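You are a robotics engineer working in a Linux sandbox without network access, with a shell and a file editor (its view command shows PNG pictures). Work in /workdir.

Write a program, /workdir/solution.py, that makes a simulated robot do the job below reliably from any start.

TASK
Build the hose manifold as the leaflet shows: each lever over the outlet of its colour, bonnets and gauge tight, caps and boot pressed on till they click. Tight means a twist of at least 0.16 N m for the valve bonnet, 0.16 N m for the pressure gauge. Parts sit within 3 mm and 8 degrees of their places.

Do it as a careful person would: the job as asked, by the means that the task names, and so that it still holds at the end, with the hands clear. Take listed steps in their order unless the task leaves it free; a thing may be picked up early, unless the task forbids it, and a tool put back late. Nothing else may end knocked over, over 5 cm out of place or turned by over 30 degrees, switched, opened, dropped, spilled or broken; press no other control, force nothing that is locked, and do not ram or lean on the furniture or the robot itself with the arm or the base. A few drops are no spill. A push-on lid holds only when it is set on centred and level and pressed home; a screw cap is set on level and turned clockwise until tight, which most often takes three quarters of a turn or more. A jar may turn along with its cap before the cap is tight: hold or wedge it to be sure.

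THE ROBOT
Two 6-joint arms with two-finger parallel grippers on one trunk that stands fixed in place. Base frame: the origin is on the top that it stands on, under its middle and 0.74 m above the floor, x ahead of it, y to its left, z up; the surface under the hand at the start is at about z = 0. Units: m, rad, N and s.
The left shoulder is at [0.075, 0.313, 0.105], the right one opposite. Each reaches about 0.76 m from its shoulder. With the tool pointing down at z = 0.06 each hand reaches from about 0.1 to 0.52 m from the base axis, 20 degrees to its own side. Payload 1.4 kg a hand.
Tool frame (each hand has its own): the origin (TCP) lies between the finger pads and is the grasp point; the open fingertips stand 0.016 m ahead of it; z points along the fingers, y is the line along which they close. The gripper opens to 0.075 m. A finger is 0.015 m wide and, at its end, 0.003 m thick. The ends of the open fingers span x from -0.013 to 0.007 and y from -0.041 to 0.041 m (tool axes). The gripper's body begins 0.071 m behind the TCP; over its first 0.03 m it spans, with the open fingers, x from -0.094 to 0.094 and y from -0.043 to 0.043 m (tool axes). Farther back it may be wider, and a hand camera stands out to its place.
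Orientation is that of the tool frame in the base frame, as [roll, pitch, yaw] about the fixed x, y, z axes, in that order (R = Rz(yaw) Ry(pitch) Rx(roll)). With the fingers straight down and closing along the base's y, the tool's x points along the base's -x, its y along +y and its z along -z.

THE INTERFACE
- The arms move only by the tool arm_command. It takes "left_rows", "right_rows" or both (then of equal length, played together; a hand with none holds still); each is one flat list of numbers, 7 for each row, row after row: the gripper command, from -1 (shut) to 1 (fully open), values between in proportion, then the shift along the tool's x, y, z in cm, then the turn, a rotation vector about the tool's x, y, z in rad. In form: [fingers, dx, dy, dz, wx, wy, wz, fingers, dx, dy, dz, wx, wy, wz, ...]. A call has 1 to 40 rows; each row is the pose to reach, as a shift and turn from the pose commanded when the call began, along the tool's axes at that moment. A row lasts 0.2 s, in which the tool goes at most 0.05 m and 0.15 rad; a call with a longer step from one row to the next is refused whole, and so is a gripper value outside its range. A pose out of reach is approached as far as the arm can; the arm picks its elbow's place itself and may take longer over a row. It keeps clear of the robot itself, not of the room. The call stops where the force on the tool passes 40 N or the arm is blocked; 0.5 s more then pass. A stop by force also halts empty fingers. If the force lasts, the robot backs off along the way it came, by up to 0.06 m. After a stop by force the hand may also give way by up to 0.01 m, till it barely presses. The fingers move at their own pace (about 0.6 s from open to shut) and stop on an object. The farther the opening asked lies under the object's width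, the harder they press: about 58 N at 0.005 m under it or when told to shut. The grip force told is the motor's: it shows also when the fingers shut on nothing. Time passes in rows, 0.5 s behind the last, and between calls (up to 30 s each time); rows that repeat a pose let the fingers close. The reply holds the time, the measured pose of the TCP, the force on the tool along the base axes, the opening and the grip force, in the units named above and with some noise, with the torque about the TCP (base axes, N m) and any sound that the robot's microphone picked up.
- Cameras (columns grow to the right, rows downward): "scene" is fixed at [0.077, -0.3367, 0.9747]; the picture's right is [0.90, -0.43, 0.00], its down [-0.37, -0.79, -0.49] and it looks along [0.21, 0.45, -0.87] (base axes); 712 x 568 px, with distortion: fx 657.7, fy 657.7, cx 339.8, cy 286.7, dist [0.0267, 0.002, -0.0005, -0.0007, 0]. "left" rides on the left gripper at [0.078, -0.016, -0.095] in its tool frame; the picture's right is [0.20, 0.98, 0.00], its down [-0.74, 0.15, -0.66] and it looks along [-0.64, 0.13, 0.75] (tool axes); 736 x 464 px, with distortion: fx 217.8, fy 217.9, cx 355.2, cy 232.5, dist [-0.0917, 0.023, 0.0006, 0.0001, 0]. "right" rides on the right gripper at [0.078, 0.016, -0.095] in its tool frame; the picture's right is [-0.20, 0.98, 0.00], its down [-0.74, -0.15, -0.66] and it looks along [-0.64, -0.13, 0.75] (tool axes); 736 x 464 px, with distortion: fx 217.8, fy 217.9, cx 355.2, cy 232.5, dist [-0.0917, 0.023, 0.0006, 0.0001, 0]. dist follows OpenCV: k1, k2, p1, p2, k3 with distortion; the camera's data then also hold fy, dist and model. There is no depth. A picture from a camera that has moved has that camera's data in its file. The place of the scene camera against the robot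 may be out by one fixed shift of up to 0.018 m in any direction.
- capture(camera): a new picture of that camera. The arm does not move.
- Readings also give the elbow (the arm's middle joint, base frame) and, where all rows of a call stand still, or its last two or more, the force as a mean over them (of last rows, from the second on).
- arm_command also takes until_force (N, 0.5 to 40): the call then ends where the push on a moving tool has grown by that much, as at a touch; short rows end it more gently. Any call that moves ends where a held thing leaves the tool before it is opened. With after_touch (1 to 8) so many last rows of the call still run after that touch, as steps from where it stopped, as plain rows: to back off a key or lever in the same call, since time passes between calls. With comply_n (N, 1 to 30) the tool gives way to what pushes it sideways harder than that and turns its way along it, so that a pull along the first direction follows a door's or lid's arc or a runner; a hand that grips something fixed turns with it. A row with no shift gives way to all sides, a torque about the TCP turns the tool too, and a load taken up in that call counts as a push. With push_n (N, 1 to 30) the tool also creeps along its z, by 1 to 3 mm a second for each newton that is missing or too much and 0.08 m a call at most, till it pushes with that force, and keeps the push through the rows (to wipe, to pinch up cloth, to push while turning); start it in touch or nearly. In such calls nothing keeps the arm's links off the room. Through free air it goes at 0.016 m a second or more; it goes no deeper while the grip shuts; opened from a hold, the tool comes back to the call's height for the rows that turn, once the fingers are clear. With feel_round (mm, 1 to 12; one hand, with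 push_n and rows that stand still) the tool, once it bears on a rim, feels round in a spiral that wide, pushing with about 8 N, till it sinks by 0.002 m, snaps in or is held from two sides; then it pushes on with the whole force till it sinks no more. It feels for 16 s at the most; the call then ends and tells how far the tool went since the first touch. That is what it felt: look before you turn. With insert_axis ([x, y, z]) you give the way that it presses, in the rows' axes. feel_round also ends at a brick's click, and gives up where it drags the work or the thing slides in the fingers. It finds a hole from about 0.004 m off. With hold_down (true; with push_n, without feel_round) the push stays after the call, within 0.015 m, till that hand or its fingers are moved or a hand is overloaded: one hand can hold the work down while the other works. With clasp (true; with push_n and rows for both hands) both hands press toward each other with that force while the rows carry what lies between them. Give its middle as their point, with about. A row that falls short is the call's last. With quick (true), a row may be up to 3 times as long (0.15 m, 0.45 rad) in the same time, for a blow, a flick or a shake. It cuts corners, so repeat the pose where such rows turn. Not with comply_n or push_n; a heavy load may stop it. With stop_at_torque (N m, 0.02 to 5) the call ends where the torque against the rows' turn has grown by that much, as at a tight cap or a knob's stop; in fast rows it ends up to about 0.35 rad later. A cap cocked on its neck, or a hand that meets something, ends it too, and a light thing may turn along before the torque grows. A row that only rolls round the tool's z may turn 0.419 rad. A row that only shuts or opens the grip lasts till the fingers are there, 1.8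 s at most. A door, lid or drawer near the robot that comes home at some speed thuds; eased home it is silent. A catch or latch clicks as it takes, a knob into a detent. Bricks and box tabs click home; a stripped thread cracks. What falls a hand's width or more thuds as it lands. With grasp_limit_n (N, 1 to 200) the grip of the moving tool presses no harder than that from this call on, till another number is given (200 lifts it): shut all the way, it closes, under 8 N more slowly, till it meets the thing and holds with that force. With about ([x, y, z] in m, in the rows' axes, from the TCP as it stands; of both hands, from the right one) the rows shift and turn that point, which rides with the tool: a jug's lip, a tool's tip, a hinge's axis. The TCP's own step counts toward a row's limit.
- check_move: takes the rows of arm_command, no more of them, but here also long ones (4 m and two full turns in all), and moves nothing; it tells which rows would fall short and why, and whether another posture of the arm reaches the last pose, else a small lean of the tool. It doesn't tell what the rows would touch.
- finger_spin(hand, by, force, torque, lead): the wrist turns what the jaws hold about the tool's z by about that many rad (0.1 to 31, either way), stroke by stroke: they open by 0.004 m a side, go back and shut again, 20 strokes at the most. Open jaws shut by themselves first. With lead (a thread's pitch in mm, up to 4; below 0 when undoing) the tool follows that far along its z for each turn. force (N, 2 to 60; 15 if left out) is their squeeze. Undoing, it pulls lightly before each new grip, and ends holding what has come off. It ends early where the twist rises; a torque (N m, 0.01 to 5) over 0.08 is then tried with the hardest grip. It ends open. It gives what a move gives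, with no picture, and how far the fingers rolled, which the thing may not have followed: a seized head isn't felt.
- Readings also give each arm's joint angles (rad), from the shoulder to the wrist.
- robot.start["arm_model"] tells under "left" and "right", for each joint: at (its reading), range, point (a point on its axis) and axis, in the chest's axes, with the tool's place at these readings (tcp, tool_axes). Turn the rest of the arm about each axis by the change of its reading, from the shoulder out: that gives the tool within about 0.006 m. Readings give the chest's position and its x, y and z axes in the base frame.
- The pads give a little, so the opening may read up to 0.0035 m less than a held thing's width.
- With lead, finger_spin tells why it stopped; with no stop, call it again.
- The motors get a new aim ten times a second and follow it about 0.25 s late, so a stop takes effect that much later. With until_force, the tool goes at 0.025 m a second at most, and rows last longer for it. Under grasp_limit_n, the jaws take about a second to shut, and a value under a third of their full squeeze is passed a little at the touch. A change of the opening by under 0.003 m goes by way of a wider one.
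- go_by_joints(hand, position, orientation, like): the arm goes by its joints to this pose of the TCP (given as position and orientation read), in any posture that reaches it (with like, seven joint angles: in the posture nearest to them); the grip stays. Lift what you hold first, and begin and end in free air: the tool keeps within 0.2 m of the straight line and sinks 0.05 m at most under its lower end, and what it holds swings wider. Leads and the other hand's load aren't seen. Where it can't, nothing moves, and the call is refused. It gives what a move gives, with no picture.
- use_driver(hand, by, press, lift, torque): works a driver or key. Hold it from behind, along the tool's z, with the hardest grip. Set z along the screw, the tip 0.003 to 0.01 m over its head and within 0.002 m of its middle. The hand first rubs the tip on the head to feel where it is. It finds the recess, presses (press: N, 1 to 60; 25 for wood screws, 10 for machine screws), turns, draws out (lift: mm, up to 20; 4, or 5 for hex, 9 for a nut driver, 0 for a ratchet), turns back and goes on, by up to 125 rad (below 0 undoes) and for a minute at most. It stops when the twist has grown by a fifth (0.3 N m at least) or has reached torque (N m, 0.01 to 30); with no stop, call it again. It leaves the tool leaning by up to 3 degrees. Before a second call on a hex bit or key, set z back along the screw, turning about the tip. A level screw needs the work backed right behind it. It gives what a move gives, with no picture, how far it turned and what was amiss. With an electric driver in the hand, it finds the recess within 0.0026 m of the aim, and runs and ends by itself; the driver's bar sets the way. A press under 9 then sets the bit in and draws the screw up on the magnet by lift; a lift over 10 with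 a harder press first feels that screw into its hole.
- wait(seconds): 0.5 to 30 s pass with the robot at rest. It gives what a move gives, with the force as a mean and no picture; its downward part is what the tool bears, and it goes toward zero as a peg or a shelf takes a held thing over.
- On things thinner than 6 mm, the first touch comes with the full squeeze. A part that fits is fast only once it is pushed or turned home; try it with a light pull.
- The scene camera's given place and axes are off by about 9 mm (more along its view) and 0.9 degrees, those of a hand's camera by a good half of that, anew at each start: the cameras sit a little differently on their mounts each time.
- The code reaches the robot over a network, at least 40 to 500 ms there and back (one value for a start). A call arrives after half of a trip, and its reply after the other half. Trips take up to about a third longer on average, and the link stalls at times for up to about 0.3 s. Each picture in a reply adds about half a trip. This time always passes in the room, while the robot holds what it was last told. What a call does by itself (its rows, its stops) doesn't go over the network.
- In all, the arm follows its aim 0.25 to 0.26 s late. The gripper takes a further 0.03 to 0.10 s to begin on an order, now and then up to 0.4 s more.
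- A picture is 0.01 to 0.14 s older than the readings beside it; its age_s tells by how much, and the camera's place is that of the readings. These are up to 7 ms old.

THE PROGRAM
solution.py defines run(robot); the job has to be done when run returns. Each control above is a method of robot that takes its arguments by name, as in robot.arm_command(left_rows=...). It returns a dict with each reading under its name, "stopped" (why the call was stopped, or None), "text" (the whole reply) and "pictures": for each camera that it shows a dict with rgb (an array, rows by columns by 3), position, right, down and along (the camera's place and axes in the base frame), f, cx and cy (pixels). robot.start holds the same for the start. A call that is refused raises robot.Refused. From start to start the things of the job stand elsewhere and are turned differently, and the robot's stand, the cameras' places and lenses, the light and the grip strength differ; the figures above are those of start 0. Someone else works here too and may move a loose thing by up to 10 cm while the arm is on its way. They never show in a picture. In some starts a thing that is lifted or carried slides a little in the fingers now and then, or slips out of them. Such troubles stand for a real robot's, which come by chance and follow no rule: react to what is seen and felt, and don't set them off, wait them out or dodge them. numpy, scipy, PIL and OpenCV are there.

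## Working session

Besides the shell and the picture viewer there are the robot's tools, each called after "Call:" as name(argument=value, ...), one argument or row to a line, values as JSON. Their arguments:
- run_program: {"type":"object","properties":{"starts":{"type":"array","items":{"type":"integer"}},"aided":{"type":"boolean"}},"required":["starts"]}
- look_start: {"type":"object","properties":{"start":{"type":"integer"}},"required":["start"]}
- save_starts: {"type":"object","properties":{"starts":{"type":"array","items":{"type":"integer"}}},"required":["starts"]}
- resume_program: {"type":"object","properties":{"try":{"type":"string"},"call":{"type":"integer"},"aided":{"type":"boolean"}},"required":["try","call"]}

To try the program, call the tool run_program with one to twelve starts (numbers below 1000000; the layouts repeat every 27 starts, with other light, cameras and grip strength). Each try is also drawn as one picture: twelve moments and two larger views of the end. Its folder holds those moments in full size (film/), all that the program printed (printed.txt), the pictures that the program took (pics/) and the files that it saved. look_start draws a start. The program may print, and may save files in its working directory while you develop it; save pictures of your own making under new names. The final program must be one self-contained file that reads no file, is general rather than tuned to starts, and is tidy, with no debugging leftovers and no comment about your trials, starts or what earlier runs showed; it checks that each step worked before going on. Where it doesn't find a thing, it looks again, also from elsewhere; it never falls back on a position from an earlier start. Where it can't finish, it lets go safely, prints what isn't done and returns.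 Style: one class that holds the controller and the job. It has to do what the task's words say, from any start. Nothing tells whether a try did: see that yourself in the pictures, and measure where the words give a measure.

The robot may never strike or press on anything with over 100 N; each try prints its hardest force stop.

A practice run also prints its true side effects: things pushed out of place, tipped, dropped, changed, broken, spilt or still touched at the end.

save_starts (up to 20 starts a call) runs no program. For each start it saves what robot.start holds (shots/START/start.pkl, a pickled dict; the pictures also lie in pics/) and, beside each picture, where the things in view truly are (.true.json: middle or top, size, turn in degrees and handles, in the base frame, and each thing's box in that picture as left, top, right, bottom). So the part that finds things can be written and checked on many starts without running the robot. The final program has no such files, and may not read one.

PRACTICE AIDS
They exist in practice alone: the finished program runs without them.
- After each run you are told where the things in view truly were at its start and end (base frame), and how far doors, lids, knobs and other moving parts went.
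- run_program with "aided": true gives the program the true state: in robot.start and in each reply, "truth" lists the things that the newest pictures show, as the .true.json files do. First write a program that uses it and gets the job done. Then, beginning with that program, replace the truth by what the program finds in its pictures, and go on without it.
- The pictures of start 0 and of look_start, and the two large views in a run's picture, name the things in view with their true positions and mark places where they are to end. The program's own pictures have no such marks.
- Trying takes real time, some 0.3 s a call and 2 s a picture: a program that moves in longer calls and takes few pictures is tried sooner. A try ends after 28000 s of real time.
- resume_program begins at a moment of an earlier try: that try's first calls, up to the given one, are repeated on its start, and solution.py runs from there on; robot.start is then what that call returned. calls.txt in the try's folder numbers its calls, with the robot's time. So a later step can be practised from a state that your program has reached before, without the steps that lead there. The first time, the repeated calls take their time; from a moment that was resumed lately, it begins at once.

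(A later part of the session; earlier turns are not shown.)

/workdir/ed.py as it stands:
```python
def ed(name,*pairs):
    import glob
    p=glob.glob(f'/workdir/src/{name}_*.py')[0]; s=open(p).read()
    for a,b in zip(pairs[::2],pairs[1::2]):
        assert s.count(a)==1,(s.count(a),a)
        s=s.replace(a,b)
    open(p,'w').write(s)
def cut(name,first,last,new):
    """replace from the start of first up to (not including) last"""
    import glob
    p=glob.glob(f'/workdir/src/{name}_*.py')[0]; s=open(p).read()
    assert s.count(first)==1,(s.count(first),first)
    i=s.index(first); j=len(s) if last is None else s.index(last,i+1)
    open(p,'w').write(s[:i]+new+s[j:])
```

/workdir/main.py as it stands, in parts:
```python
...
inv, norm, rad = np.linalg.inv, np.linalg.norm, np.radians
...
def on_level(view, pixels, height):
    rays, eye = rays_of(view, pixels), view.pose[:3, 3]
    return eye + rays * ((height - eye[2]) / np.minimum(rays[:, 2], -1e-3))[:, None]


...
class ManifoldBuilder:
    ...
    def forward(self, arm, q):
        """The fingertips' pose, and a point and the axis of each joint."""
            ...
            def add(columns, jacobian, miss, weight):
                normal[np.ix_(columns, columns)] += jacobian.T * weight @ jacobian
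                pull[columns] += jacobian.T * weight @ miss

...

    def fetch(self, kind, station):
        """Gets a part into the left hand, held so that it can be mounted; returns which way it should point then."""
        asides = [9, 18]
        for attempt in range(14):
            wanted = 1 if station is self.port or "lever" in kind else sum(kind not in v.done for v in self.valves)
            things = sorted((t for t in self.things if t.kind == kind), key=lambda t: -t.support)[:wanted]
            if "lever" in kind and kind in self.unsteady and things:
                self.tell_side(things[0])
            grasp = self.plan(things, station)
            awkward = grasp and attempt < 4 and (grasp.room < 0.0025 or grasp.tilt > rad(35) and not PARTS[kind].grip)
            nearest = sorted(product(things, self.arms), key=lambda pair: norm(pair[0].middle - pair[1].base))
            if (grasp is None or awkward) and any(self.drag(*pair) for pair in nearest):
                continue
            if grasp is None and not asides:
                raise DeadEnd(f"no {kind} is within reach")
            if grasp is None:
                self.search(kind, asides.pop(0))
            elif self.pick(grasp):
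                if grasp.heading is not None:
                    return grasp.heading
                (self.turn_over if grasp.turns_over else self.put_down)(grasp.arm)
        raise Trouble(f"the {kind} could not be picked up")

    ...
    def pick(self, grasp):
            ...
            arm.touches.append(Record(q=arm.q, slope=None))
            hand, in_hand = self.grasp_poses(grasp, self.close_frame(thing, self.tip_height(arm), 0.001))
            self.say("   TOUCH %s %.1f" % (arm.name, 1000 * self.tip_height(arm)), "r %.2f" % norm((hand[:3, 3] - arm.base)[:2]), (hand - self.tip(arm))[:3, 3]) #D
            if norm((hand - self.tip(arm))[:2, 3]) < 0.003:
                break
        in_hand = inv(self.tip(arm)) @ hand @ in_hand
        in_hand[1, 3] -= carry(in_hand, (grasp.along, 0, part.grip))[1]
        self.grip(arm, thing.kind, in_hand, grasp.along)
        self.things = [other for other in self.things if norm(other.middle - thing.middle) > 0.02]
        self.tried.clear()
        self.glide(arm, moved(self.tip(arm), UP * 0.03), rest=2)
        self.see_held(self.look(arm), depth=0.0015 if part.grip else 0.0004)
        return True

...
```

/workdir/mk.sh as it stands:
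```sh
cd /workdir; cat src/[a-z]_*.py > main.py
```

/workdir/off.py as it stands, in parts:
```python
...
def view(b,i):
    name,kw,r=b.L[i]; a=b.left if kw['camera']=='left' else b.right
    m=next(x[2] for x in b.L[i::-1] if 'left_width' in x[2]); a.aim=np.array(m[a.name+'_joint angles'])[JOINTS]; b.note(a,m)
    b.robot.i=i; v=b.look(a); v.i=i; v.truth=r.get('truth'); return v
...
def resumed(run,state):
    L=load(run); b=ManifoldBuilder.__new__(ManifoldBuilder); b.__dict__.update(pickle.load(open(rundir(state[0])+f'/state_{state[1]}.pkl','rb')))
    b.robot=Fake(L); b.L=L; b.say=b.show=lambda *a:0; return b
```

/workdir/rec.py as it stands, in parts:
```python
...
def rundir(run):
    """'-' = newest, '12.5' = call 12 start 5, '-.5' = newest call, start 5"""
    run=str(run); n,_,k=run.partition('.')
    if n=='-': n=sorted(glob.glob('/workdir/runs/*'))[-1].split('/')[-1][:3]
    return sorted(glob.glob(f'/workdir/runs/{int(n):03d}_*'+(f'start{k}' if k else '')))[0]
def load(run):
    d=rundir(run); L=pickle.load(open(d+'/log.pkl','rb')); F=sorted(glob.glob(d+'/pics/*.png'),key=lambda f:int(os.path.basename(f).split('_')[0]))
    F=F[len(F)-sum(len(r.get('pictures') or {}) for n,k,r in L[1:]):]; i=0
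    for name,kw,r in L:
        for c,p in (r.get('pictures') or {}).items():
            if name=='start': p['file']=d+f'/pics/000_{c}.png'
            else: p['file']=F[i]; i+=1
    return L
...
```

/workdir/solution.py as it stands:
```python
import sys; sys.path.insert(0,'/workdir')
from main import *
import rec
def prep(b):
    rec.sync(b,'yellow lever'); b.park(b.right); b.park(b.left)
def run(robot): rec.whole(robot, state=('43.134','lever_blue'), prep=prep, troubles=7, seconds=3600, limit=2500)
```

View /workdir/v/a.png

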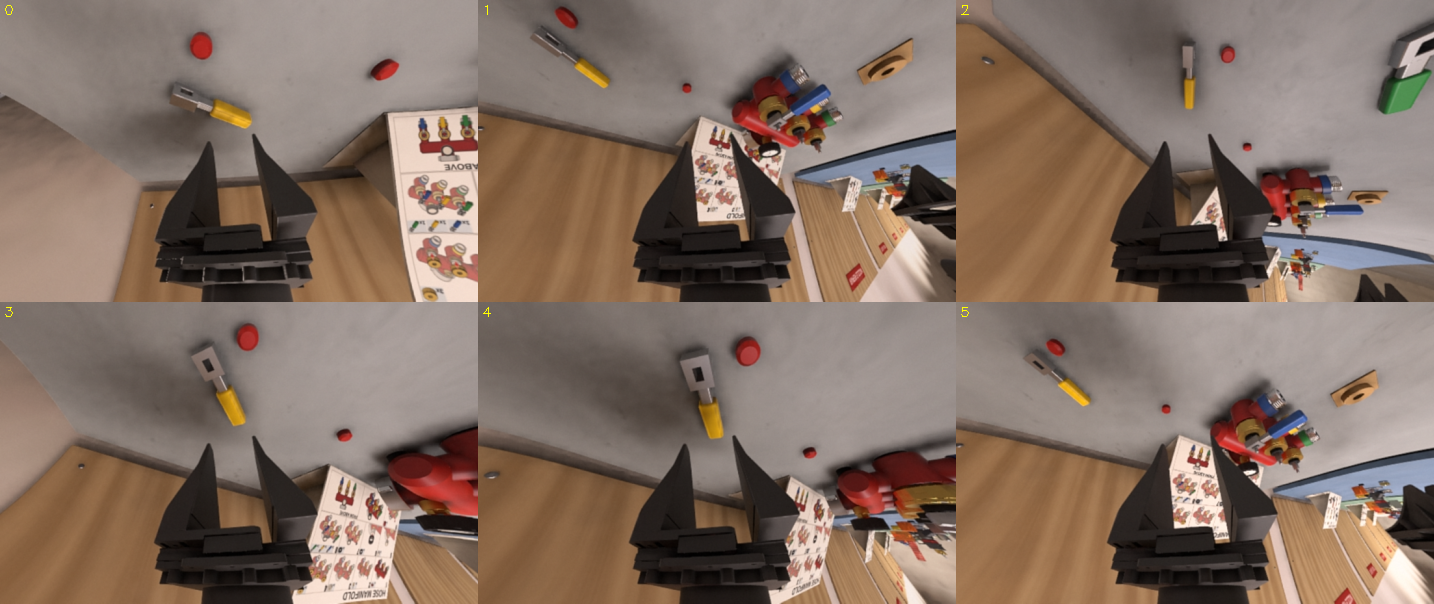

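```bash
cd /workdir; export OMP_NUM_THREADS=1 OPENBLAS_NUM_THREADS=1; grep -E "passed its limit" runs/04[03]_*/out.txt | cut -c1-90; cat > y5.py <<'E'
from off import *
b=resumed('44.134',('43.134','lever_blue')); base=b.L[0][1]['base']
G=pickle.load(open(rundir('44.134')+'/lags.pkl','rb')); j=0
for i,(n,k,r) in enumerate(b.L):
    if n!='arm_command': continue
    g=G[j]; j+=1
    if i+base in (1126,1127,1133,1134,1161,1162,1163,1165):
        a=b.right; print(i+base,r['right_position'],'cmd tip',(b.forward(a,g[3])[0][:3,3]*1000).round(),'got',(b.forward(a,g[4])[0][:3,3]*1000).round(),g[3].round(2),g[4].round(2)); 
        if r['stopped']: print(np.array(k['right_rows']).reshape(-1,7).round(2)); print(r['text'][:600])
E
python3 y5.py
```

```text
runs/043_start115/out.txt:604    >> stopped in row 16 (left hand): the force on the tool p
runs/043_start115/out.txt:685    >> stopped in row 15 (left hand): the force on the tool p
runs/043_start115/out.txt:741    >> stopped in row 15 (left hand): the force on the tool p
runs/043_start115/out.txt:754    >> stopped in row 16 (left hand): the force on the tool p
runs/043_start115/out.txt:787    >> stopped in row 15 (left hand): the force on the tool p
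1126 [0.5809, -0.1949, 0.1414] cmd tip [ 591. -194.  116.] got [ 590. -193.  128.] [0.18 0.93 0.47 1.27 1.55 0.07] [0.19 0.88 0.52 1.24 1.56 0.04]
1127 [0.5877, -0.1925, 0.0572] cmd tip [ 602. -194.   37.] got [ 596. -191.   43.] [0.19 1.04 0.57 1.15 1.57 0.07] [0.19 1.01 0.6  1.15 1.56 0.06]
1133 [0.5578, -0.1844, 0.0769] cmd tip [ 559. -185.   55.] got [ 564. -183.   62.] [0.22 0.99 0.56 1.32 1.58 0.09] [0.22 0.97 0.58 1.29 1.58 0.09]
1134 [0.5802, -0.1851, 0.1463] cmd tip [ 592. -189.  105.] got [ 590. -183.  133.] [ 0.24  0.91  0.56  1.22  1.57 -0.43] [ 0.23  0.89  0.49  1.25  1.59 -0.05]
[[  0.07  -1.25  -0.14  -2.8   -0.    -0.05   0.01]
 [  0.07  -1.95  -0.21  -5.48  -0.01  -0.11   0.01]
 [  0.07  -2.5   -0.3   -8.2   -0.01  -0.17   0.01]
 [  0.07  -2.97  -0.32 -10.29  -0.02  -0.23   0.02]
 [  0.07  -3.48   0.01 -11.16   0.    -0.25  -0.1 ]
 [  0.07  -3.6   -0.13  -8.7    0.01  -0.22  -0.18]
 [  0.07  -4.56  -0.24  -8.63   0.02  -0.25  -0.27]
 [  0.07  -4.66  -0.41  -9.98   0.03  -0.27  -0.36]
 [  0.07  -5.06  -0.31  -9.88   0.02  -0.29  -0.45]
 [  0.07  -5.5   -0.67  -9.81   0.03  -0.31  -0.53]
 [  0.07  -4.95  -0.8   -6.86   0.02  -0.25  -0.53]
 [  0.07  -4.22  -0.95  -3.95   0.01  -0.19  -0.53]
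 [  0.07  -4.22  -0.95  -3.95   0.01  -0.19  -0.53]
 [  0.07  -4.22  -0.95  -3.95   0.01  -0.19  -0.53]]
time: 2177.5
left_position: [0.2802, 0.475, 0.1873]
left_orientation: [-3.14, 0.281, -2.433]
left_wrist_force: [-0.9, 0.7, 0.0]
left_torque: [0.01, 0.03, 0.03]
left_width: 0.0748
left_gripper_force: 0.1
left_joint angles: [-0.672, -0.03, 0.0, 1.593, 1.297, 1.578, 0.035]
left_elbow: [0.0702, 0.308, 0.3689]
right_position: [0.5802, -0.1851, 0.1463]
right_orientation: [-3.096, 0.508, -2.861]
right_wrist_force: [7.4, 2.4, -0.4]
right_torque: [-0.03, -0.02, -0.01]
right_width: 0.04
right_gripper_force: 0.1
right_joint angles: [0.227, 0.888, 0.0, 0.489, 1.255, 1.59, -0.047]
right_elbow: [0.2788, -0.
1161 [0.5966, -0.1957, 0.1253] cmd tip [ 565. -196.   87.] got [ 604. -191.  112.] [ 0.21  0.99  0.44  1.43  1.45 -0.63] [ 0.2   0.95  0.46  1.25  1.46 -0.62]
1162 [0.5871, -0.1983, 0.0302] cmd tip [ 576. -197.   16.] got [ 592. -194.   16.] [ 0.2   1.12  0.47  1.33  1.45 -0.62] [ 0.2   1.09  0.53  1.23  1.46 -0.62]
[[ 0.18 -1.6  -1.81  1.72  0.06 -0.07  0.  ]
 [ 0.18 -0.84 -1.43  2.92  0.04 -0.04  0.01]
 [ 0.18 -0.07 -1.05  4.13  0.01 -0.01  0.01]
 [ 0.18  0.69 -0.67  5.34 -0.01  0.02  0.02]
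 [ 0.18  0.62 -0.79  5.77 -0.01  0.03  0.02]
 [ 0.18  1.39 -0.42  7.02 -0.04  0.06  0.02]
 [ 0.18  1.39 -0.42  7.02 -0.04  0.06  0.02]
 [ 0.18  1.39 -0.42  7.02 -0.04  0.06  0.02]]
time: 2242.8
left_position: [0.2802, 0.4753, 0.1845]
left_orientation: [3.138, 0.276, -2.435]
left_wrist_force: [-0.2, 1.2, 0.3]
left_mean force: [0.26, -0.25, -0.86]
left_torque: [0.03, -0.01, -0.01]
left_width: 0.0296
left_gripper_force: 0.1
left_joint angles: [-0.67, -0.024, 0.0, 1.6, 1.292, 1.583, 0.035]
left_elbow: [0.0712, 0.3081, 0.3691]
right_position: [0.5871, -0.1983, 0.0302]
right_orientation: [-3.061, 0.298, -2.29]
right_wrist_force: [-14.5, -2.7, -4.3]
right_mean force: [-27.36, -5.16, -3.89]
right_torque: [0.06, -0.13, 0.04]
right_width: 0.044
right_gripper_force: 0.4
right_joint
1163 [0.5833, -0.202, 0.2154] cmd tip [ 591. -198.  176.] got [ 593. -197.  204.] [ 0.2   0.83  0.45  1.3   1.46 -0.62] [ 0.2   0.72  0.56  1.2   1.46 -0.62]
1165 [0.5995, -0.1989, 0.0834] cmd tip [ 578. -195.   89.] got [ 606. -193.   70.] [ 0.17  1.    0.43  1.38  1.36 -0.64] [ 0.17  1.01  0.51  1.22  1.36 -0.64]
[[ 0.18  0.22  0.18  0.04 -0.01  0.01  0.  ]
 [ 0.18  1.67  0.63  1.64 -0.08  0.05  0.01]
 [ 0.18  2.73  1.26  2.54 -0.14  0.08  0.03]
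 [ 0.18  4.61  2.43  3.95 -0.21  0.11  0.04]
 [ 0.18  4.59  2.37  4.5  -0.2   0.11  0.04]
 [ 0.18  5.55  3.13  6.38 -0.23  0.15  0.05]
 [ 0.18  6.61  3.97  8.19 -0.25  0.2   0.06]
 [ 0.18  6.61  3.97  8.19 -0.25  0.2   0.06]
 [ 0.18  6.61  3.97  8.19 -0.25  0.2   0.06]]
time: 2250.5
left_position: [0.2802, 0.4753, 0.1845]
left_orientation: [3.138, 0.276, -2.435]
left_wrist_force: [0.3, -0.4, -0.8]
left_mean force: [0.01, -0.31, -0.03]
left_torque: [0.0, -0.04, 0.0]
left_width: 0.0296
left_gripper_force: 0.0
left_joint angles: [-0.67, -0.024, 0.0, 1.6, 1.292, 1.583, 0.035]
left_elbow: [0.0712, 0.3081, 0.3691]
right_position: [0.5995, -0.1989, 0.0834]
right_orientation: [-3.05, 0.452, -2.267]
right_wrist_force: [0.1, -0.7, -2.8]
right_mean force: [-21.91, -3.68, -11.65]
right_torque: [0.05, -0.02, 0.0]
right_width: 0.044
right_gripper_force: 0.1
right_joint ang
```

```bash
cd /workdir; export OMP_NUM_THREADS=1 OPENBLAS_NUM_THREADS=1; cat > y5.py <<'E'
from off import *
b=resumed('44.134',('43.134','lever_blue')); base=b.L[0][1]['base']
G=pickle.load(open(rundir('44.134')+'/lags.pkl','rb')); j=0; print(b.right.limits.round(2))
for i,(n,k,r) in enumerate(b.L):
    if n=='go_by_joints' and 1134<i+base<1200: print(i+base,n,k['hand'],np.round(k['position'],3),r[k['hand']+'_position'],r[k['hand']+'_joint angles'])
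    if n!='arm_command': continue
    g=G[j]; j+=1
    if 1131<=i+base<=1192 and g[0]<0:
        print(i+base,len(k['right_rows'])//7,'cmd',g[3].round(2),'lag',(g[3]-g[4]).round(2),r['right_wrist_force'],[l[:90] for l in r['text'].split('\n') if not l.startswith(('time','left','right','chest','taken','stops so','head'))])
E
python3 y5.py; cat > y6.py <<'E'
from rec import *
import glob
for d in sorted(glob.glob('runs/04[03]_*')):
    G=pickle.load(open(d+'/lags.pkl','rb'))
    big=[(j,g[0],g[3][2].round(2),(g[3]-g[4]).round(2)) for j,g in enumerate(G) if abs(g[3]-g[4])[3]>0.1]
    print(d,len(big),big[:3])
E
python3 y6.py | cut -c1-250
```

```text
[[-2.58 -1.54  0.03 -1.54  0.03 -2.06]
 [ 3.02  2.06  3.05  1.54  3.11  2.06]]
1131 10 cmd [0.24 0.92 0.92 1.08 1.58 0.11] lag [ 0.01 -0.    0.03  0.01  0.    0.01] [12.0, 1.3, 4.6] []
1132 1 cmd [0.23 0.92 0.89 1.06 1.58 0.1 ] lag [ 0.    0.01  0.    0.   -0.    0.  ] [-7.8, -2.4, -1.8] []
1133 5 cmd [0.22 0.99 0.56 1.32 1.58 0.09] lag [ 0.    0.03 -0.02  0.03 -0.   -0.  ] [-12.7, -2.4, -4.7] []
1134 14 cmd [ 0.24  0.91  0.56  1.22  1.57 -0.43] lag [ 0.01  0.02  0.07 -0.03 -0.02 -0.38] [7.4, 2.4, -0.4] ['stopped in row 8 (right hand): the force on the tool passed its limit at 40 N (the reading']
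1136 4 cmd [ 0.23  0.77  0.56  1.2   1.59 -0.05] lag [-0.    0.03  0.02 -0.01  0.   -0.03] [9.5, 1.8, 5.2] []
1137 2 cmd [ 0.23  0.74  0.55  1.21  1.59 -0.02] lag [-0.    0.03  0.   -0.   -0.   -0.02] [9.0, 1.9, 4.9] []
1138 go_by_joints right [ 0.569 -0.186  0.228] [0.5687, -0.1859, 0.2358] [0.227, 0.689, 0.0, 0.539, 1.206, 1.592, 0.003]
1139 27 cmd [-0.71 -0.05  1.6   1.25  1.59  0.05] lag [-0. -0. -0.  0.  0. -0.] [1.3, 1.7, -1.6] []
1153 27 cmd [ 0.24  0.91  0.56  1.22  1.59 -0.42] lag [-0.01  0.03 -0.04  0.01  0.   -0.  ] [-12.5, -2.3, -4.4] []
1155 18 cmd [ 0.64  0.48  0.97  1.28  1.56 -0.07] lag [-0.   -0.01  0.01  0.01  0.    0.01] [4.9, 5.0, 4.9] []
1157 17 cmd [ 0.21  0.99  0.44  1.43  1.45 -0.63] lag [ 0.01  0.03 -0.    0.18 -0.01 -0.01] [-11.3, -2.7, -5.4] []
1159 20 cmd [ 0.64  0.48  0.97  1.27  1.56 -0.08] lag [-0.   -0.    0.02  0.01  0.    0.  ] [3.4, 2.0, 2.7] []
1161 17 cmd [ 0.21  0.99  0.44  1.43  1.45 -0.63] lag [ 0.    0.04 -0.03  0.18 -0.01 -0.01] [-12.1, -1.6, -5.2] []
1162 8 cmd [ 0.2   1.12  0.47  1.33  1.45 -0.62] lag [ 0.    0.02 -0.06  0.1  -0.   -0.  ] [-14.5, -2.7, -4.3] ['stopped in row 8 (right hand): the force on the tool passed its limit at 40 N (the reading']
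1163 15 cmd [ 0.2   0.83  0.45  1.3   1.46 -0.62] lag [ 0.    0.1  -0.11  0.1   0.    0.  ] [-9.5, -1.3, -4.3] []
1164 go_by_joints right [ 0.583 -0.202  0.215] [0.5819, -0.202, 0.2126] [0.199, 0.733, 0.0, 0.55, 1.216, 1.459, -0.621]
1165 9 cmd [ 0.17  1.    0.43  1.38  1.36 -0.64] lag [ 0.01 -0.01 -0.08  0.17  0.    0.  ] [0.1, -0.7, -2.8] ['stopped in row 9 (right hand): the force on the tool passed its limit at 40 N (the reading']
1167 10 cmd [ 0.16  0.8   0.52  1.21  1.34 -0.64] lag [-0.    0.02 -0.02  0.01 -0.01  0.  ] [11.8, 1.4, 5.7] []
1168 2 cmd [ 0.16  0.78  0.54  1.19  1.35 -0.64] lag [-0.    0.04 -0.03  0.02 -0.   -0.  ] [10.2, 1.3, 5.9] []
1169 go_by_joints right [ 0.592 -0.202  0.206] [0.5911, -0.2021, 0.2095] [0.164, 0.73, 0.0, 0.588, 1.157, 1.353, -0.641]
1170 26 cmd [-0.71 -0.05  1.6   1.25  1.59  0.05] lag [-0.   -0.   -0.01  0.01 -0.    0.01] [-0.4, 0.8, -1.3] []
1187 26 cmd [ 0.19  0.93  0.6   1.24  1.49 -0.22] lag [ 0.    0.01 -0.03 -0.01  0.   -0.  ] [-7.9, -1.8, -4.9] []
1189 16 cmd [ 0.64  0.48  0.96  1.26  1.55 -0.09] lag [-0.   -0.01  0.03 -0.01  0.01 -0.  ] [3.0, 2.7, 4.8] []
1191 16 cmd [ 0.19  0.93  0.6   1.24  1.49 -0.22] lag [ 0.01  0.01 -0.03 -0.01  0.   -0.  ] [-8.6, -2.4, -4.0] []
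1192 6 cmd [ 0.19  0.79  1.04  0.93  1.47 -0.25] lag [ 0.01 -0.03  0.02 -0.01 -0.01 -0.01] [12.8, 2.1, 1.2] []
runs/040_start27 2 [(280, 1, np.float64(0.93), array([ 0.01,  0.05, -0.08,  0.12, -0.09, -0.62])), (519, 1, np.float64(0.84), array([-0.02,  0.1 , -0.16,  0.17, -0.08, -0.29]))]
runs/040_start29 1 [(516, 1, np.float64(0.96), array([-0.02,  0.1 , -0.15,  0.19, -0.14, -0.63]))]
runs/040_start30 2 [(457, 1, np.float64(0.89), array([-0.02,  0.09, -0.14,  0.17, -0.12, -0.53])), (621, 1, np.float64(1.56), array([ 0.02,  0.04,  0.05,  0.17,  0.01, -0.02]))]
runs/040_start31 1 [(452, 1, np.float64(1.68), array([ 0.  ,  0.03, -0.04,  0.11, -0.08, -0.57]))]
runs/040_start36 2 [(398, 1, np.float64(1.66), array([ 0.01,  0.03, -0.04,  0.1 , -0.08, -0.57])), (481, 1, np.float64(0.89), array([-0.02,  0.1 , -0.15,  0.19, -0.12, -0.57]))]
runs/040_start38 1 [(221, 1, np.float64(1.67), array([ 0.01,  0.03, -0.05,  0.11, -0.11, -0.68]))]
runs/040_start41 3 [(176, 1, np.float64(1.92), array([-0.  ,  0.03,  0.06,  0.16,  0.01, -0.03])), (342, 1, np.float64(1.47), array([ 0.01,  0.03, -0.05,  0.11, -0.1 , -0.62])), (495, 1, np.float64(0.97), array([-0.04,  0.15, -0.24,  0.28, -0.2 , -0.
runs/040_start42 6 [(141, 1, np.float64(1.64), array([-0.02,  0.04,  0.06,  0.14,  0.06, -0.03])), (248, 1, np.float64(1.4), array([ 0.01,  0.04, -0.05,  0.1 , -0.07, -0.51])), (327, 1, np.float64(1.47), array([ 0.01,  0.03, -0.05,  0.1 , -0.09, -0.5
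runs/040_start43 2 [(404, 1, np.float64(1.38), array([ 0.01,  0.04, -0.06,  0.1 , -0.11, -0.62])), (483, 1, np.float64(0.8), array([-0.02,  0.15, -0.24,  0.25, -0.14, -0.53]))]
runs/040_start45 3 [(268, 1, np.float64(0.85), array([-0.04,  0.18, -0.3 ,  0.33, -0.24, -0.81])), (341, 1, np.float64(1.18), array([ 0.  ,  0.04, -0.06,  0.1 , -0.11, -0.62])), (523, 1, np.float64(0.81), array([-0.14,  0.16, -0.26,  0.25, -0.7 , -1.
runs/040_start46 1 [(346, 1, np.float64(0.89), array([-0.02,  0.1 , -0.16,  0.2 , -0.15, -0.65]))]
runs/040_start82 0 []
runs/043_start113 2 [(399, 1, np.float64(1.61), array([ 0.01,  0.03, -0.04,  0.1 , -0.08, -0.53])), (517, 1, np.float64(1.01), array([-0.02,  0.1 , -0.16,  0.21, -0.17, -0.76]))]
runs/043_start114 15 [(196, 1, np.float64(1.64), array([-0.  ,  0.04,  0.06,  0.17,  0.01, -0.03])), (335, 1, np.float64(0.83), array([-0.02,  0.13, -0.21,  0.22, -0.11, -0.47])), (591, 1, np.float64(0.36), array([ 0.  , -0.04,  0.03,  0.1 ,  0.  , -
runs/043_start115 19 [(163, 1, np.float64(1.64), array([-0.  ,  0.04,  0.07,  0.17,  0.02, -0.03])), (324, 1, np.float64(1.42), array([ 0.01,  0.04, -0.05,  0.1 , -0.09, -0.57])), (355, 1, np.float64(1.6), array([-0.01,  0.03,  0.06,  0.19,  0.  , -0
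runs/043_start118 1 [(303, 1, np.float64(0.8), array([-0.15,  0.12, -0.2 ,  0.18, -0.76, -1.78]))]
runs/043_start120 0 []
runs/043_start121 4 [(293, 1, np.float64(1.07), array([ 0.  ,  0.04, -0.06,  0.12, -0.1 , -0.65])), (375, 1, np.float64(1.33), array([ 0.  ,  0.04, -0.05,  0.11, -0.11, -0.65])), (445, 1, np.float64(1.44), array([ 0.01,  0.04, -0.05,  0.11, -0.1 , -0
runs/043_start128 7 [(125, 1, np.float64(1.97), array([-0.01,  0.03,  0.06,  0.19,  0.01, -0.03])), (137, 1, np.float64(1.52), array([-0.02,  0.05,  0.05,  0.15,  0.06, -0.04])), (471, 1, np.float64(1.9), array([ 0.01,  0.03, -0.04,  0.1 , -0.07, -0.
runs/043_start130 3 [(333, 1, np.float64(1.36), array([ 0.  ,  0.04, -0.06,  0.12, -0.12, -0.72])), (350, 1, np.float64(1.64), array([-0.01,  0.04,  0.06,  0.22,  0.01, -0.03])), (509, 1, np.float64(0.9), array([-0.05,  0.16, -0.27,  0.31, -0.24, -0.
runs/043_start131 3 [(344, 1, np.float64(1.56), array([ 0.01,  0.03, -0.04,  0.11, -0.09, -0.63])), (725, -1, np.float64(1.64), array([ 0.01,  0.05,  0.06,  0.23, -0.02,  0.04])), (739, 1, np.float64(1.82), array([-0.01,  0.04,  0.05,  0.18,  0.02, -
runs/043_start133 1 [(256, 1, np.float64(0.95), array([ 0.  ,  0.05, -0.07,  0.11, -0.13, -0.7 ]))]
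runs/043_start134 10 [(537, 1, np.float64(0.89), array([-0.01,  0.07, -0.1 ,  0.13, -0.07, -0.39])), (711, 1, np.float64(1.43), array([ 0.02,  0.05,  0.06,  0.17,  0.01, -0.02])), (768, -1, np.float64(2.05), array([-0.02,  0.04,  0.06,  0.18,  0.  , 
runs/043_start143 0 []
```

```bash
cd /workdir; export OMP_NUM_THREADS=1 OPENBLAS_NUM_THREADS=1; cat > y6.py <<'E'
from rec import *
import glob
Q=[]
for d in sorted(glob.glob('runs/04[034]_*')):
    G=pickle.load(open(d+'/lags.pkl','rb')); L=[(i,x) for i,x in enumerate(pickle.load(open(d+'/log.pkl','rb'))) if x[0]=='arm_command']
    for g,(i,(n,k,r)) in zip(G,L):
        a='left' if g[0]>0 else 'right'; Q.append(np.r_[g[0],g[4]])
        if len(g[5])>2 and np.allclose(g[5][-1],g[5][-3]) and not r['stopped'] and (g[3]-g[4])[3]>0.06 and r[a+'_position'][2]>0.05 and g[3][3]>1.1:
            print(d[5:],i,a,g[1],'got',g[4].round(2),'lag',(g[3]-g[4]).round(2),r[a+'_torque'],'reach' in r['text'])
Q=np.array(Q)
for s in (1,-1):
    for lo in np.arange(-1.8,1.8,0.3):
        m=(Q[:,0]==s)&(Q[:,6]>lo)&(Q[:,6]<lo+0.3)
        if m.any(): print(s,'%.1f'%lo,m.sum(),np.sort(Q[m,4])[-3:].round(2),end=' | ')
    print()
E
python3 y6.py | cut -c1-900 | tail -40
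```

```text
040_start36 710 left None got [1.16 1.   0.45 1.21 1.56 0.01] lag [ 0.01  0.06 -0.11  0.06  0.01 -0.01] [-0.12, 0.03, 0.01] False
040_start45 840 right None got [0.26 1.04 0.38 1.41 1.55 0.05] lag [ 0.    0.06 -0.11  0.06  0.   -0.  ] [0.01, -0.08, 0.0] True
040_start46 1224 right None got [0.29 1.   0.39 1.3  1.65 0.35] lag [ 0.01  0.05 -0.04  0.07  0.    0.  ] [0.09, -0.32, -0.03] False
040_start46 1228 right None got [0.28 1.   0.39 1.29 1.65 0.34] lag [ 0.01  0.05 -0.05  0.09  0.    0.01] [0.14, -0.36, 0.04] False
040_start82 1169 left cap got [ 1.28  1.13  0.42  1.05  1.53 -0.02] lag [-0.    0.08 -0.12  0.07 -0.   -0.  ] [-0.1, -0.08, 0.01] False
043_start115 1096 left None got [0.44 1.   0.37 1.13 1.43 1.33] lag [ 0.01  0.05 -0.04  0.06  0.03  0.03] [0.01, -0.1, -0.04] False
043_start128 425 left None got [-0.91  0.96  0.47  1.29  1.58  0.04] lag [ 0.    0.05 -0.11  0.06  0.    0.  ] [0.05, -0.1, -0.01] False
043_start131 759 left None got [ 0.44  0.96  0.48  1.37  1.42 -1.03] lag [-0.    0.02 -0.03  0.09 -0.01 -0.  ] [-0.24, -0.53, 0.03] False
043_start131 763 left None got [ 0.44  0.95  0.53  1.39  1.42 -1.03] lag [-0.    0.03 -0.07  0.07 -0.01 -0.  ] [-0.07, -0.27, 0.05] False
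043_start131 787 left collar got [ 0.44  1.06  0.47  1.35  1.44 -1.02] lag [-0.   -0.01  0.02  0.07  0.    0.  ] [-0.28, -0.49, 0.04] False
043_start133 771 right None got [0.43 0.98 0.5  1.24 1.56 0.01] lag [ 0.    0.08 -0.13  0.07  0.01 -0.  ] [0.09, -0.07, -0.01] False
043_start134 969 right None got [ 0.39  0.93  0.53  1.28  1.37 -0.7 ] lag [ 0.    0.04 -0.07  0.1   0.01 -0.  ] [0.22, -0.4, 0.02] False
043_start134 971 right None got [ 0.47  0.71  0.65  1.38  1.58 -0.92] lag [ 0.01  0.01  0.01  0.06  0.01 -0.01] [0.23, -0.3, -0.04] False
044_start134 107 right None got [ 0.2   0.96  0.44  1.25  1.46 -0.62] lag [ 0.01  0.03 -0.    0.18 -0.01 -0.01] [0.21, -1.1, -0.05] False
044_start134 111 right None got [ 0.2   0.95  0.46  1.25  1.46 -0.62] lag [ 0.    0.04 -0.03  0.18 -0.01 -0.01] [0.17, -0.96, -0.1] False
044_start134 243 right None got [ 0.16  0.95  0.5   1.25  1.34 -0.66] lag [ 0.01  0.09 -0.14  0.13  0.01 -0.  ] [0.07, -0.33, -0.01] False
1 -1.8 38 [1.39 1.47 1.5 ] | 1 -1.5 79 [1.41 1.45 1.46] | 1 -1.2 2000 [1.49 1.51 1.52] | 1 -0.9 251 [1.49 1.5  1.51] | 1 -0.6 1042 [1.5  1.5  1.52] | 1 -0.3 5386 [1.55 1.55 1.55] | 1 0.0 6555 [1.53 1.53 1.53] | 1 0.3 1819 [1.53 1.53 1.53] | 1 0.6 325 [1.53 1.53 1.53] | 1 0.9 2229 [1.52 1.52 1.53] | 1 1.2 146 [1.49 1.5  1.52] | 1 1.5 387 [1.43 1.45 1.48] | 
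-1 -1.8 15 [0.32 0.36 0.5 ] | -1 -1.5 27 [1.41 1.42 1.51] | -1 -1.2 177 [1.45 1.46 1.48] | -1 -0.9 67 [1.31 1.33 1.39] | -1 -0.6 231 [1.42 1.46 1.48] | -1 -0.3 506 [1.47 1.48 1.48] | -1 0.0 605 [1.49 1.49 1.49] | -1 0.3 130 [1.41 1.41 1.45] | -1 0.6 27 [1.36 1.44 1.49] | -1 0.9 101 [1.49 1.5  1.5 ] | -1 1.2 11 [0.98 1.16 1.4 ] | -1 1.5 10 [1.09 1.17 1.34] | 
```

```bash
cd /workdir; export OMP_NUM_THREADS=1 OPENBLAS_NUM_THREADS=1; cat > y7.py <<'E'
from off import *
b=resumed('44.134',('43.134','lever_blue')); base=b.L[0][1]['base']
v=view(b,1121-base); print(on_level(v,np.array([(150,187),(200,183),(290,177),(340,165)])/0.65,0).round(2))
v=view(b,1158-base); print(on_level(v,np.array([(520-478,420-302),(650-478,462-302),(780-478,490-302)])/0.65,0).round(2))
print(b.leaflet[0].frame[:3,3])
E
python3 y7.py; ls runs/044_start134/film; python3 -c "
import cv2; im=cv2.imread('runs/044_start134/film.png'); print(im.shape); cv2.imwrite('v/a.png',cv2.resize(im,None,fx=0.8,fy=0.8,interpolation=cv2.INTER_AREA))"
```

```text
[[ 1.08 -0.55  0.  ]
 [ 1.07 -0.32  0.  ]
 [ 1.09  0.1   0.  ]
 [ 0.97  0.27  0.  ]]
[[ 0.93 -0.45  0.  ]
 [ 0.93 -0.16  0.  ]
 [ 0.78  0.38  0.  ]]
[ 0.6763  0.2643 -0.034 ]
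00_0s.png
01_56s.png
02_176s.png
03_281s.png
04_430s.png
05_665s.png
06_1016s.png
07_1257s.png
08_1544s.png
09_1900s.png
10_2611s.png
11_2985s.png
(1000, 1280, 3)
```

View /workdir/v/a.png

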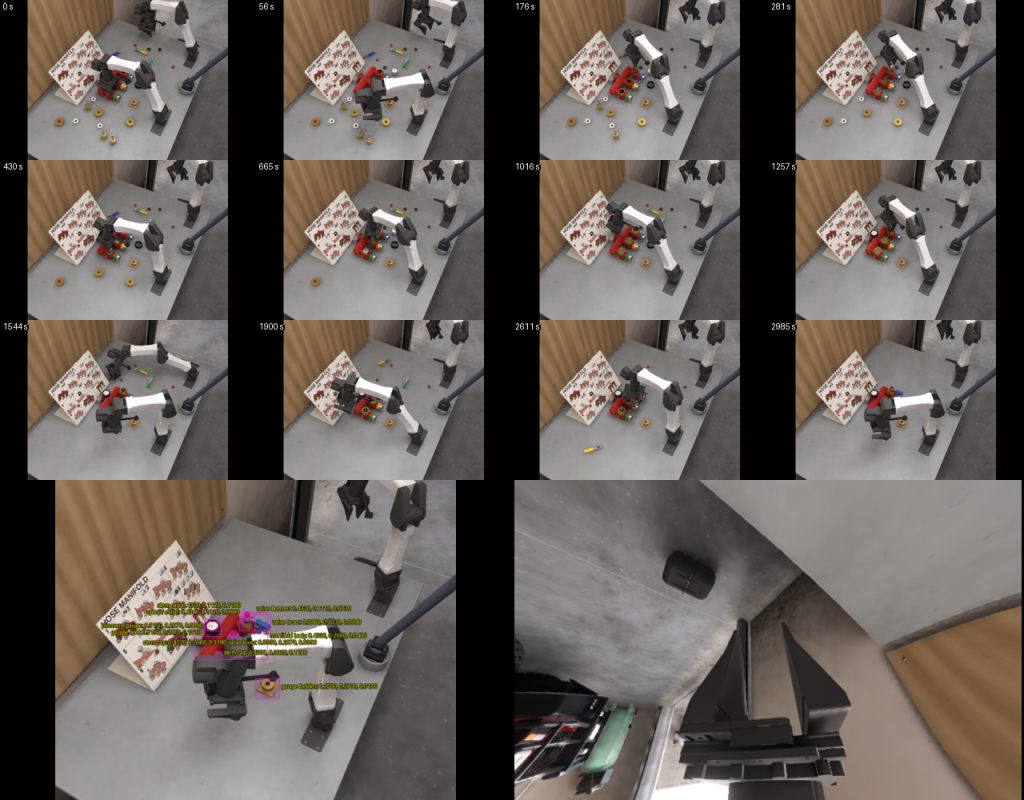

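```bash
cd /workdir; export OMP_NUM_THREADS=1 OPENBLAS_NUM_THREADS=1; cat > e2.py <<'E'
from ed import *
ed('e','''    def fetch(self, kind, station):
''','''    def wanted(self, kind):
        """How many parts of the kind in work are still to be mounted."""
        return 1 if self.station is self.port or "lever" in kind else sum(kind not in v.done for v in self.valves)

    def fetch(self, kind, station):
''','''            wanted = 1 if station is self.port or "lever" in kind else sum(kind not in v.done for v in self.valves)
            things = sorted((t for t in self.things if t.kind == kind), key=lambda t: -t.support)[:wanted]
''','''            things = sorted((t for t in self.things if t.kind == kind), key=lambda t: -t.support)[:self.wanted(kind)]
''','''        self.things = [other for other in self.things if norm(other.middle - thing.middle) > 0.02]
''','''        self.things = [other for other in self.things if norm(other.middle - thing.middle) > 0.02
                       and (other.kind != thing.kind or self.wanted(thing.kind) > 1)]
''')
E
python3 e2.py; sh mk.sh; cat fin.py; python3 fin.py solution.py; python3 -m pyflakes solution.py 2>&1 | head; python3 -c "import solution"; wc solution.py; grep -nE "self\.(say|show|truth)|#D" solution.py; cp solution.py old/solution_045.py
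```

```text
"""main.py without its development lines"""
import sys
s=''.join(l for l in open('/workdir/main.py') if not l.rstrip().endswith('#D'))
compile(s,'x','exec'); open(sys.argv[1] if len(sys.argv)>1 else '/workdir/final.py','w').write(s)
python3.13: No module named pyflakes
  1870  12837 105700 solution.py
```

```bash
cd /workdir; cat > lint.py <<'E'
import symtable,builtins,ast,sys
src=open('/workdir/solution.py').read(); top=symtable.symtable(src,'s','exec'); G={s.get_name() for s in top.get_symbols() if s.is_assigned() or s.is_imported() or s.is_namespace()}; used=set()
def walk(t):
    for s in t.get_symbols():
        if s.is_global() and s.is_referenced():
            used.add(s.get_name())
            if s.get_name() not in G and not hasattr(builtins,s.get_name()): print('undefined',s.get_name(),t.get_name())
        if t.get_type()=='function' and s.is_local() and not s.is_referenced() and s.get_name() not in('_','.0') and not any(s.get_name() in [x.get_name() for x in c.get_symbols()] for c in t.get_children()): print('unused',s.get_name(),t.get_name())
    for c in t.get_children(): walk(c)
walk(top); print('unused globals',G-used)
T=ast.parse(src); M={n.name for c in T.body if isinstance(c,ast.ClassDef) for n in c.body if isinstance(n,ast.FunctionDef)}; A={n.attr for n in ast.walk(T) if isinstance(n,ast.Attribute)}
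S={n.attr for n in ast.walk(T) if isinstance(n,ast.Attribute) and isinstance(n.value,ast.Name) and n.value.id=='self'}; W={n.attr for n in ast.walk(T) if isinstance(n,ast.Attribute) and isinstance(n.ctx,ast.Store)}
print('unused methods',M-A,'unknown self',S-M-W)
E
python3 lint.py
```

```text
unused item without
unused frame placed
unused corners edges_of
unused spread edges_of
unused self forward
unused self footing
unused before follow
unused self swing
unused lead dip
unused lead press
unused side look
unused self table_colour
unused slack spot
unused near spot
unused self sight
unused self resting_frame
unused self fingertip_pixels
unused self measures
unused self varied
unused distance map_table
unused colours find_body
unused body matches
unused near obstacles
unused reach obstacles
unused self opening_for
unused self holding
unused in_hand mounting_room
unused heading mounting_room
unused self grasp_poses
unused facing free_place
unused ways free_place
unused shift hands
unused self see_station
unused foot thread_catches
unused hand thread_catches
unused globals {'ALONG_Y', 'run', 'ALONG_X'}
unused methods {'__init__'} unknown self set()
```

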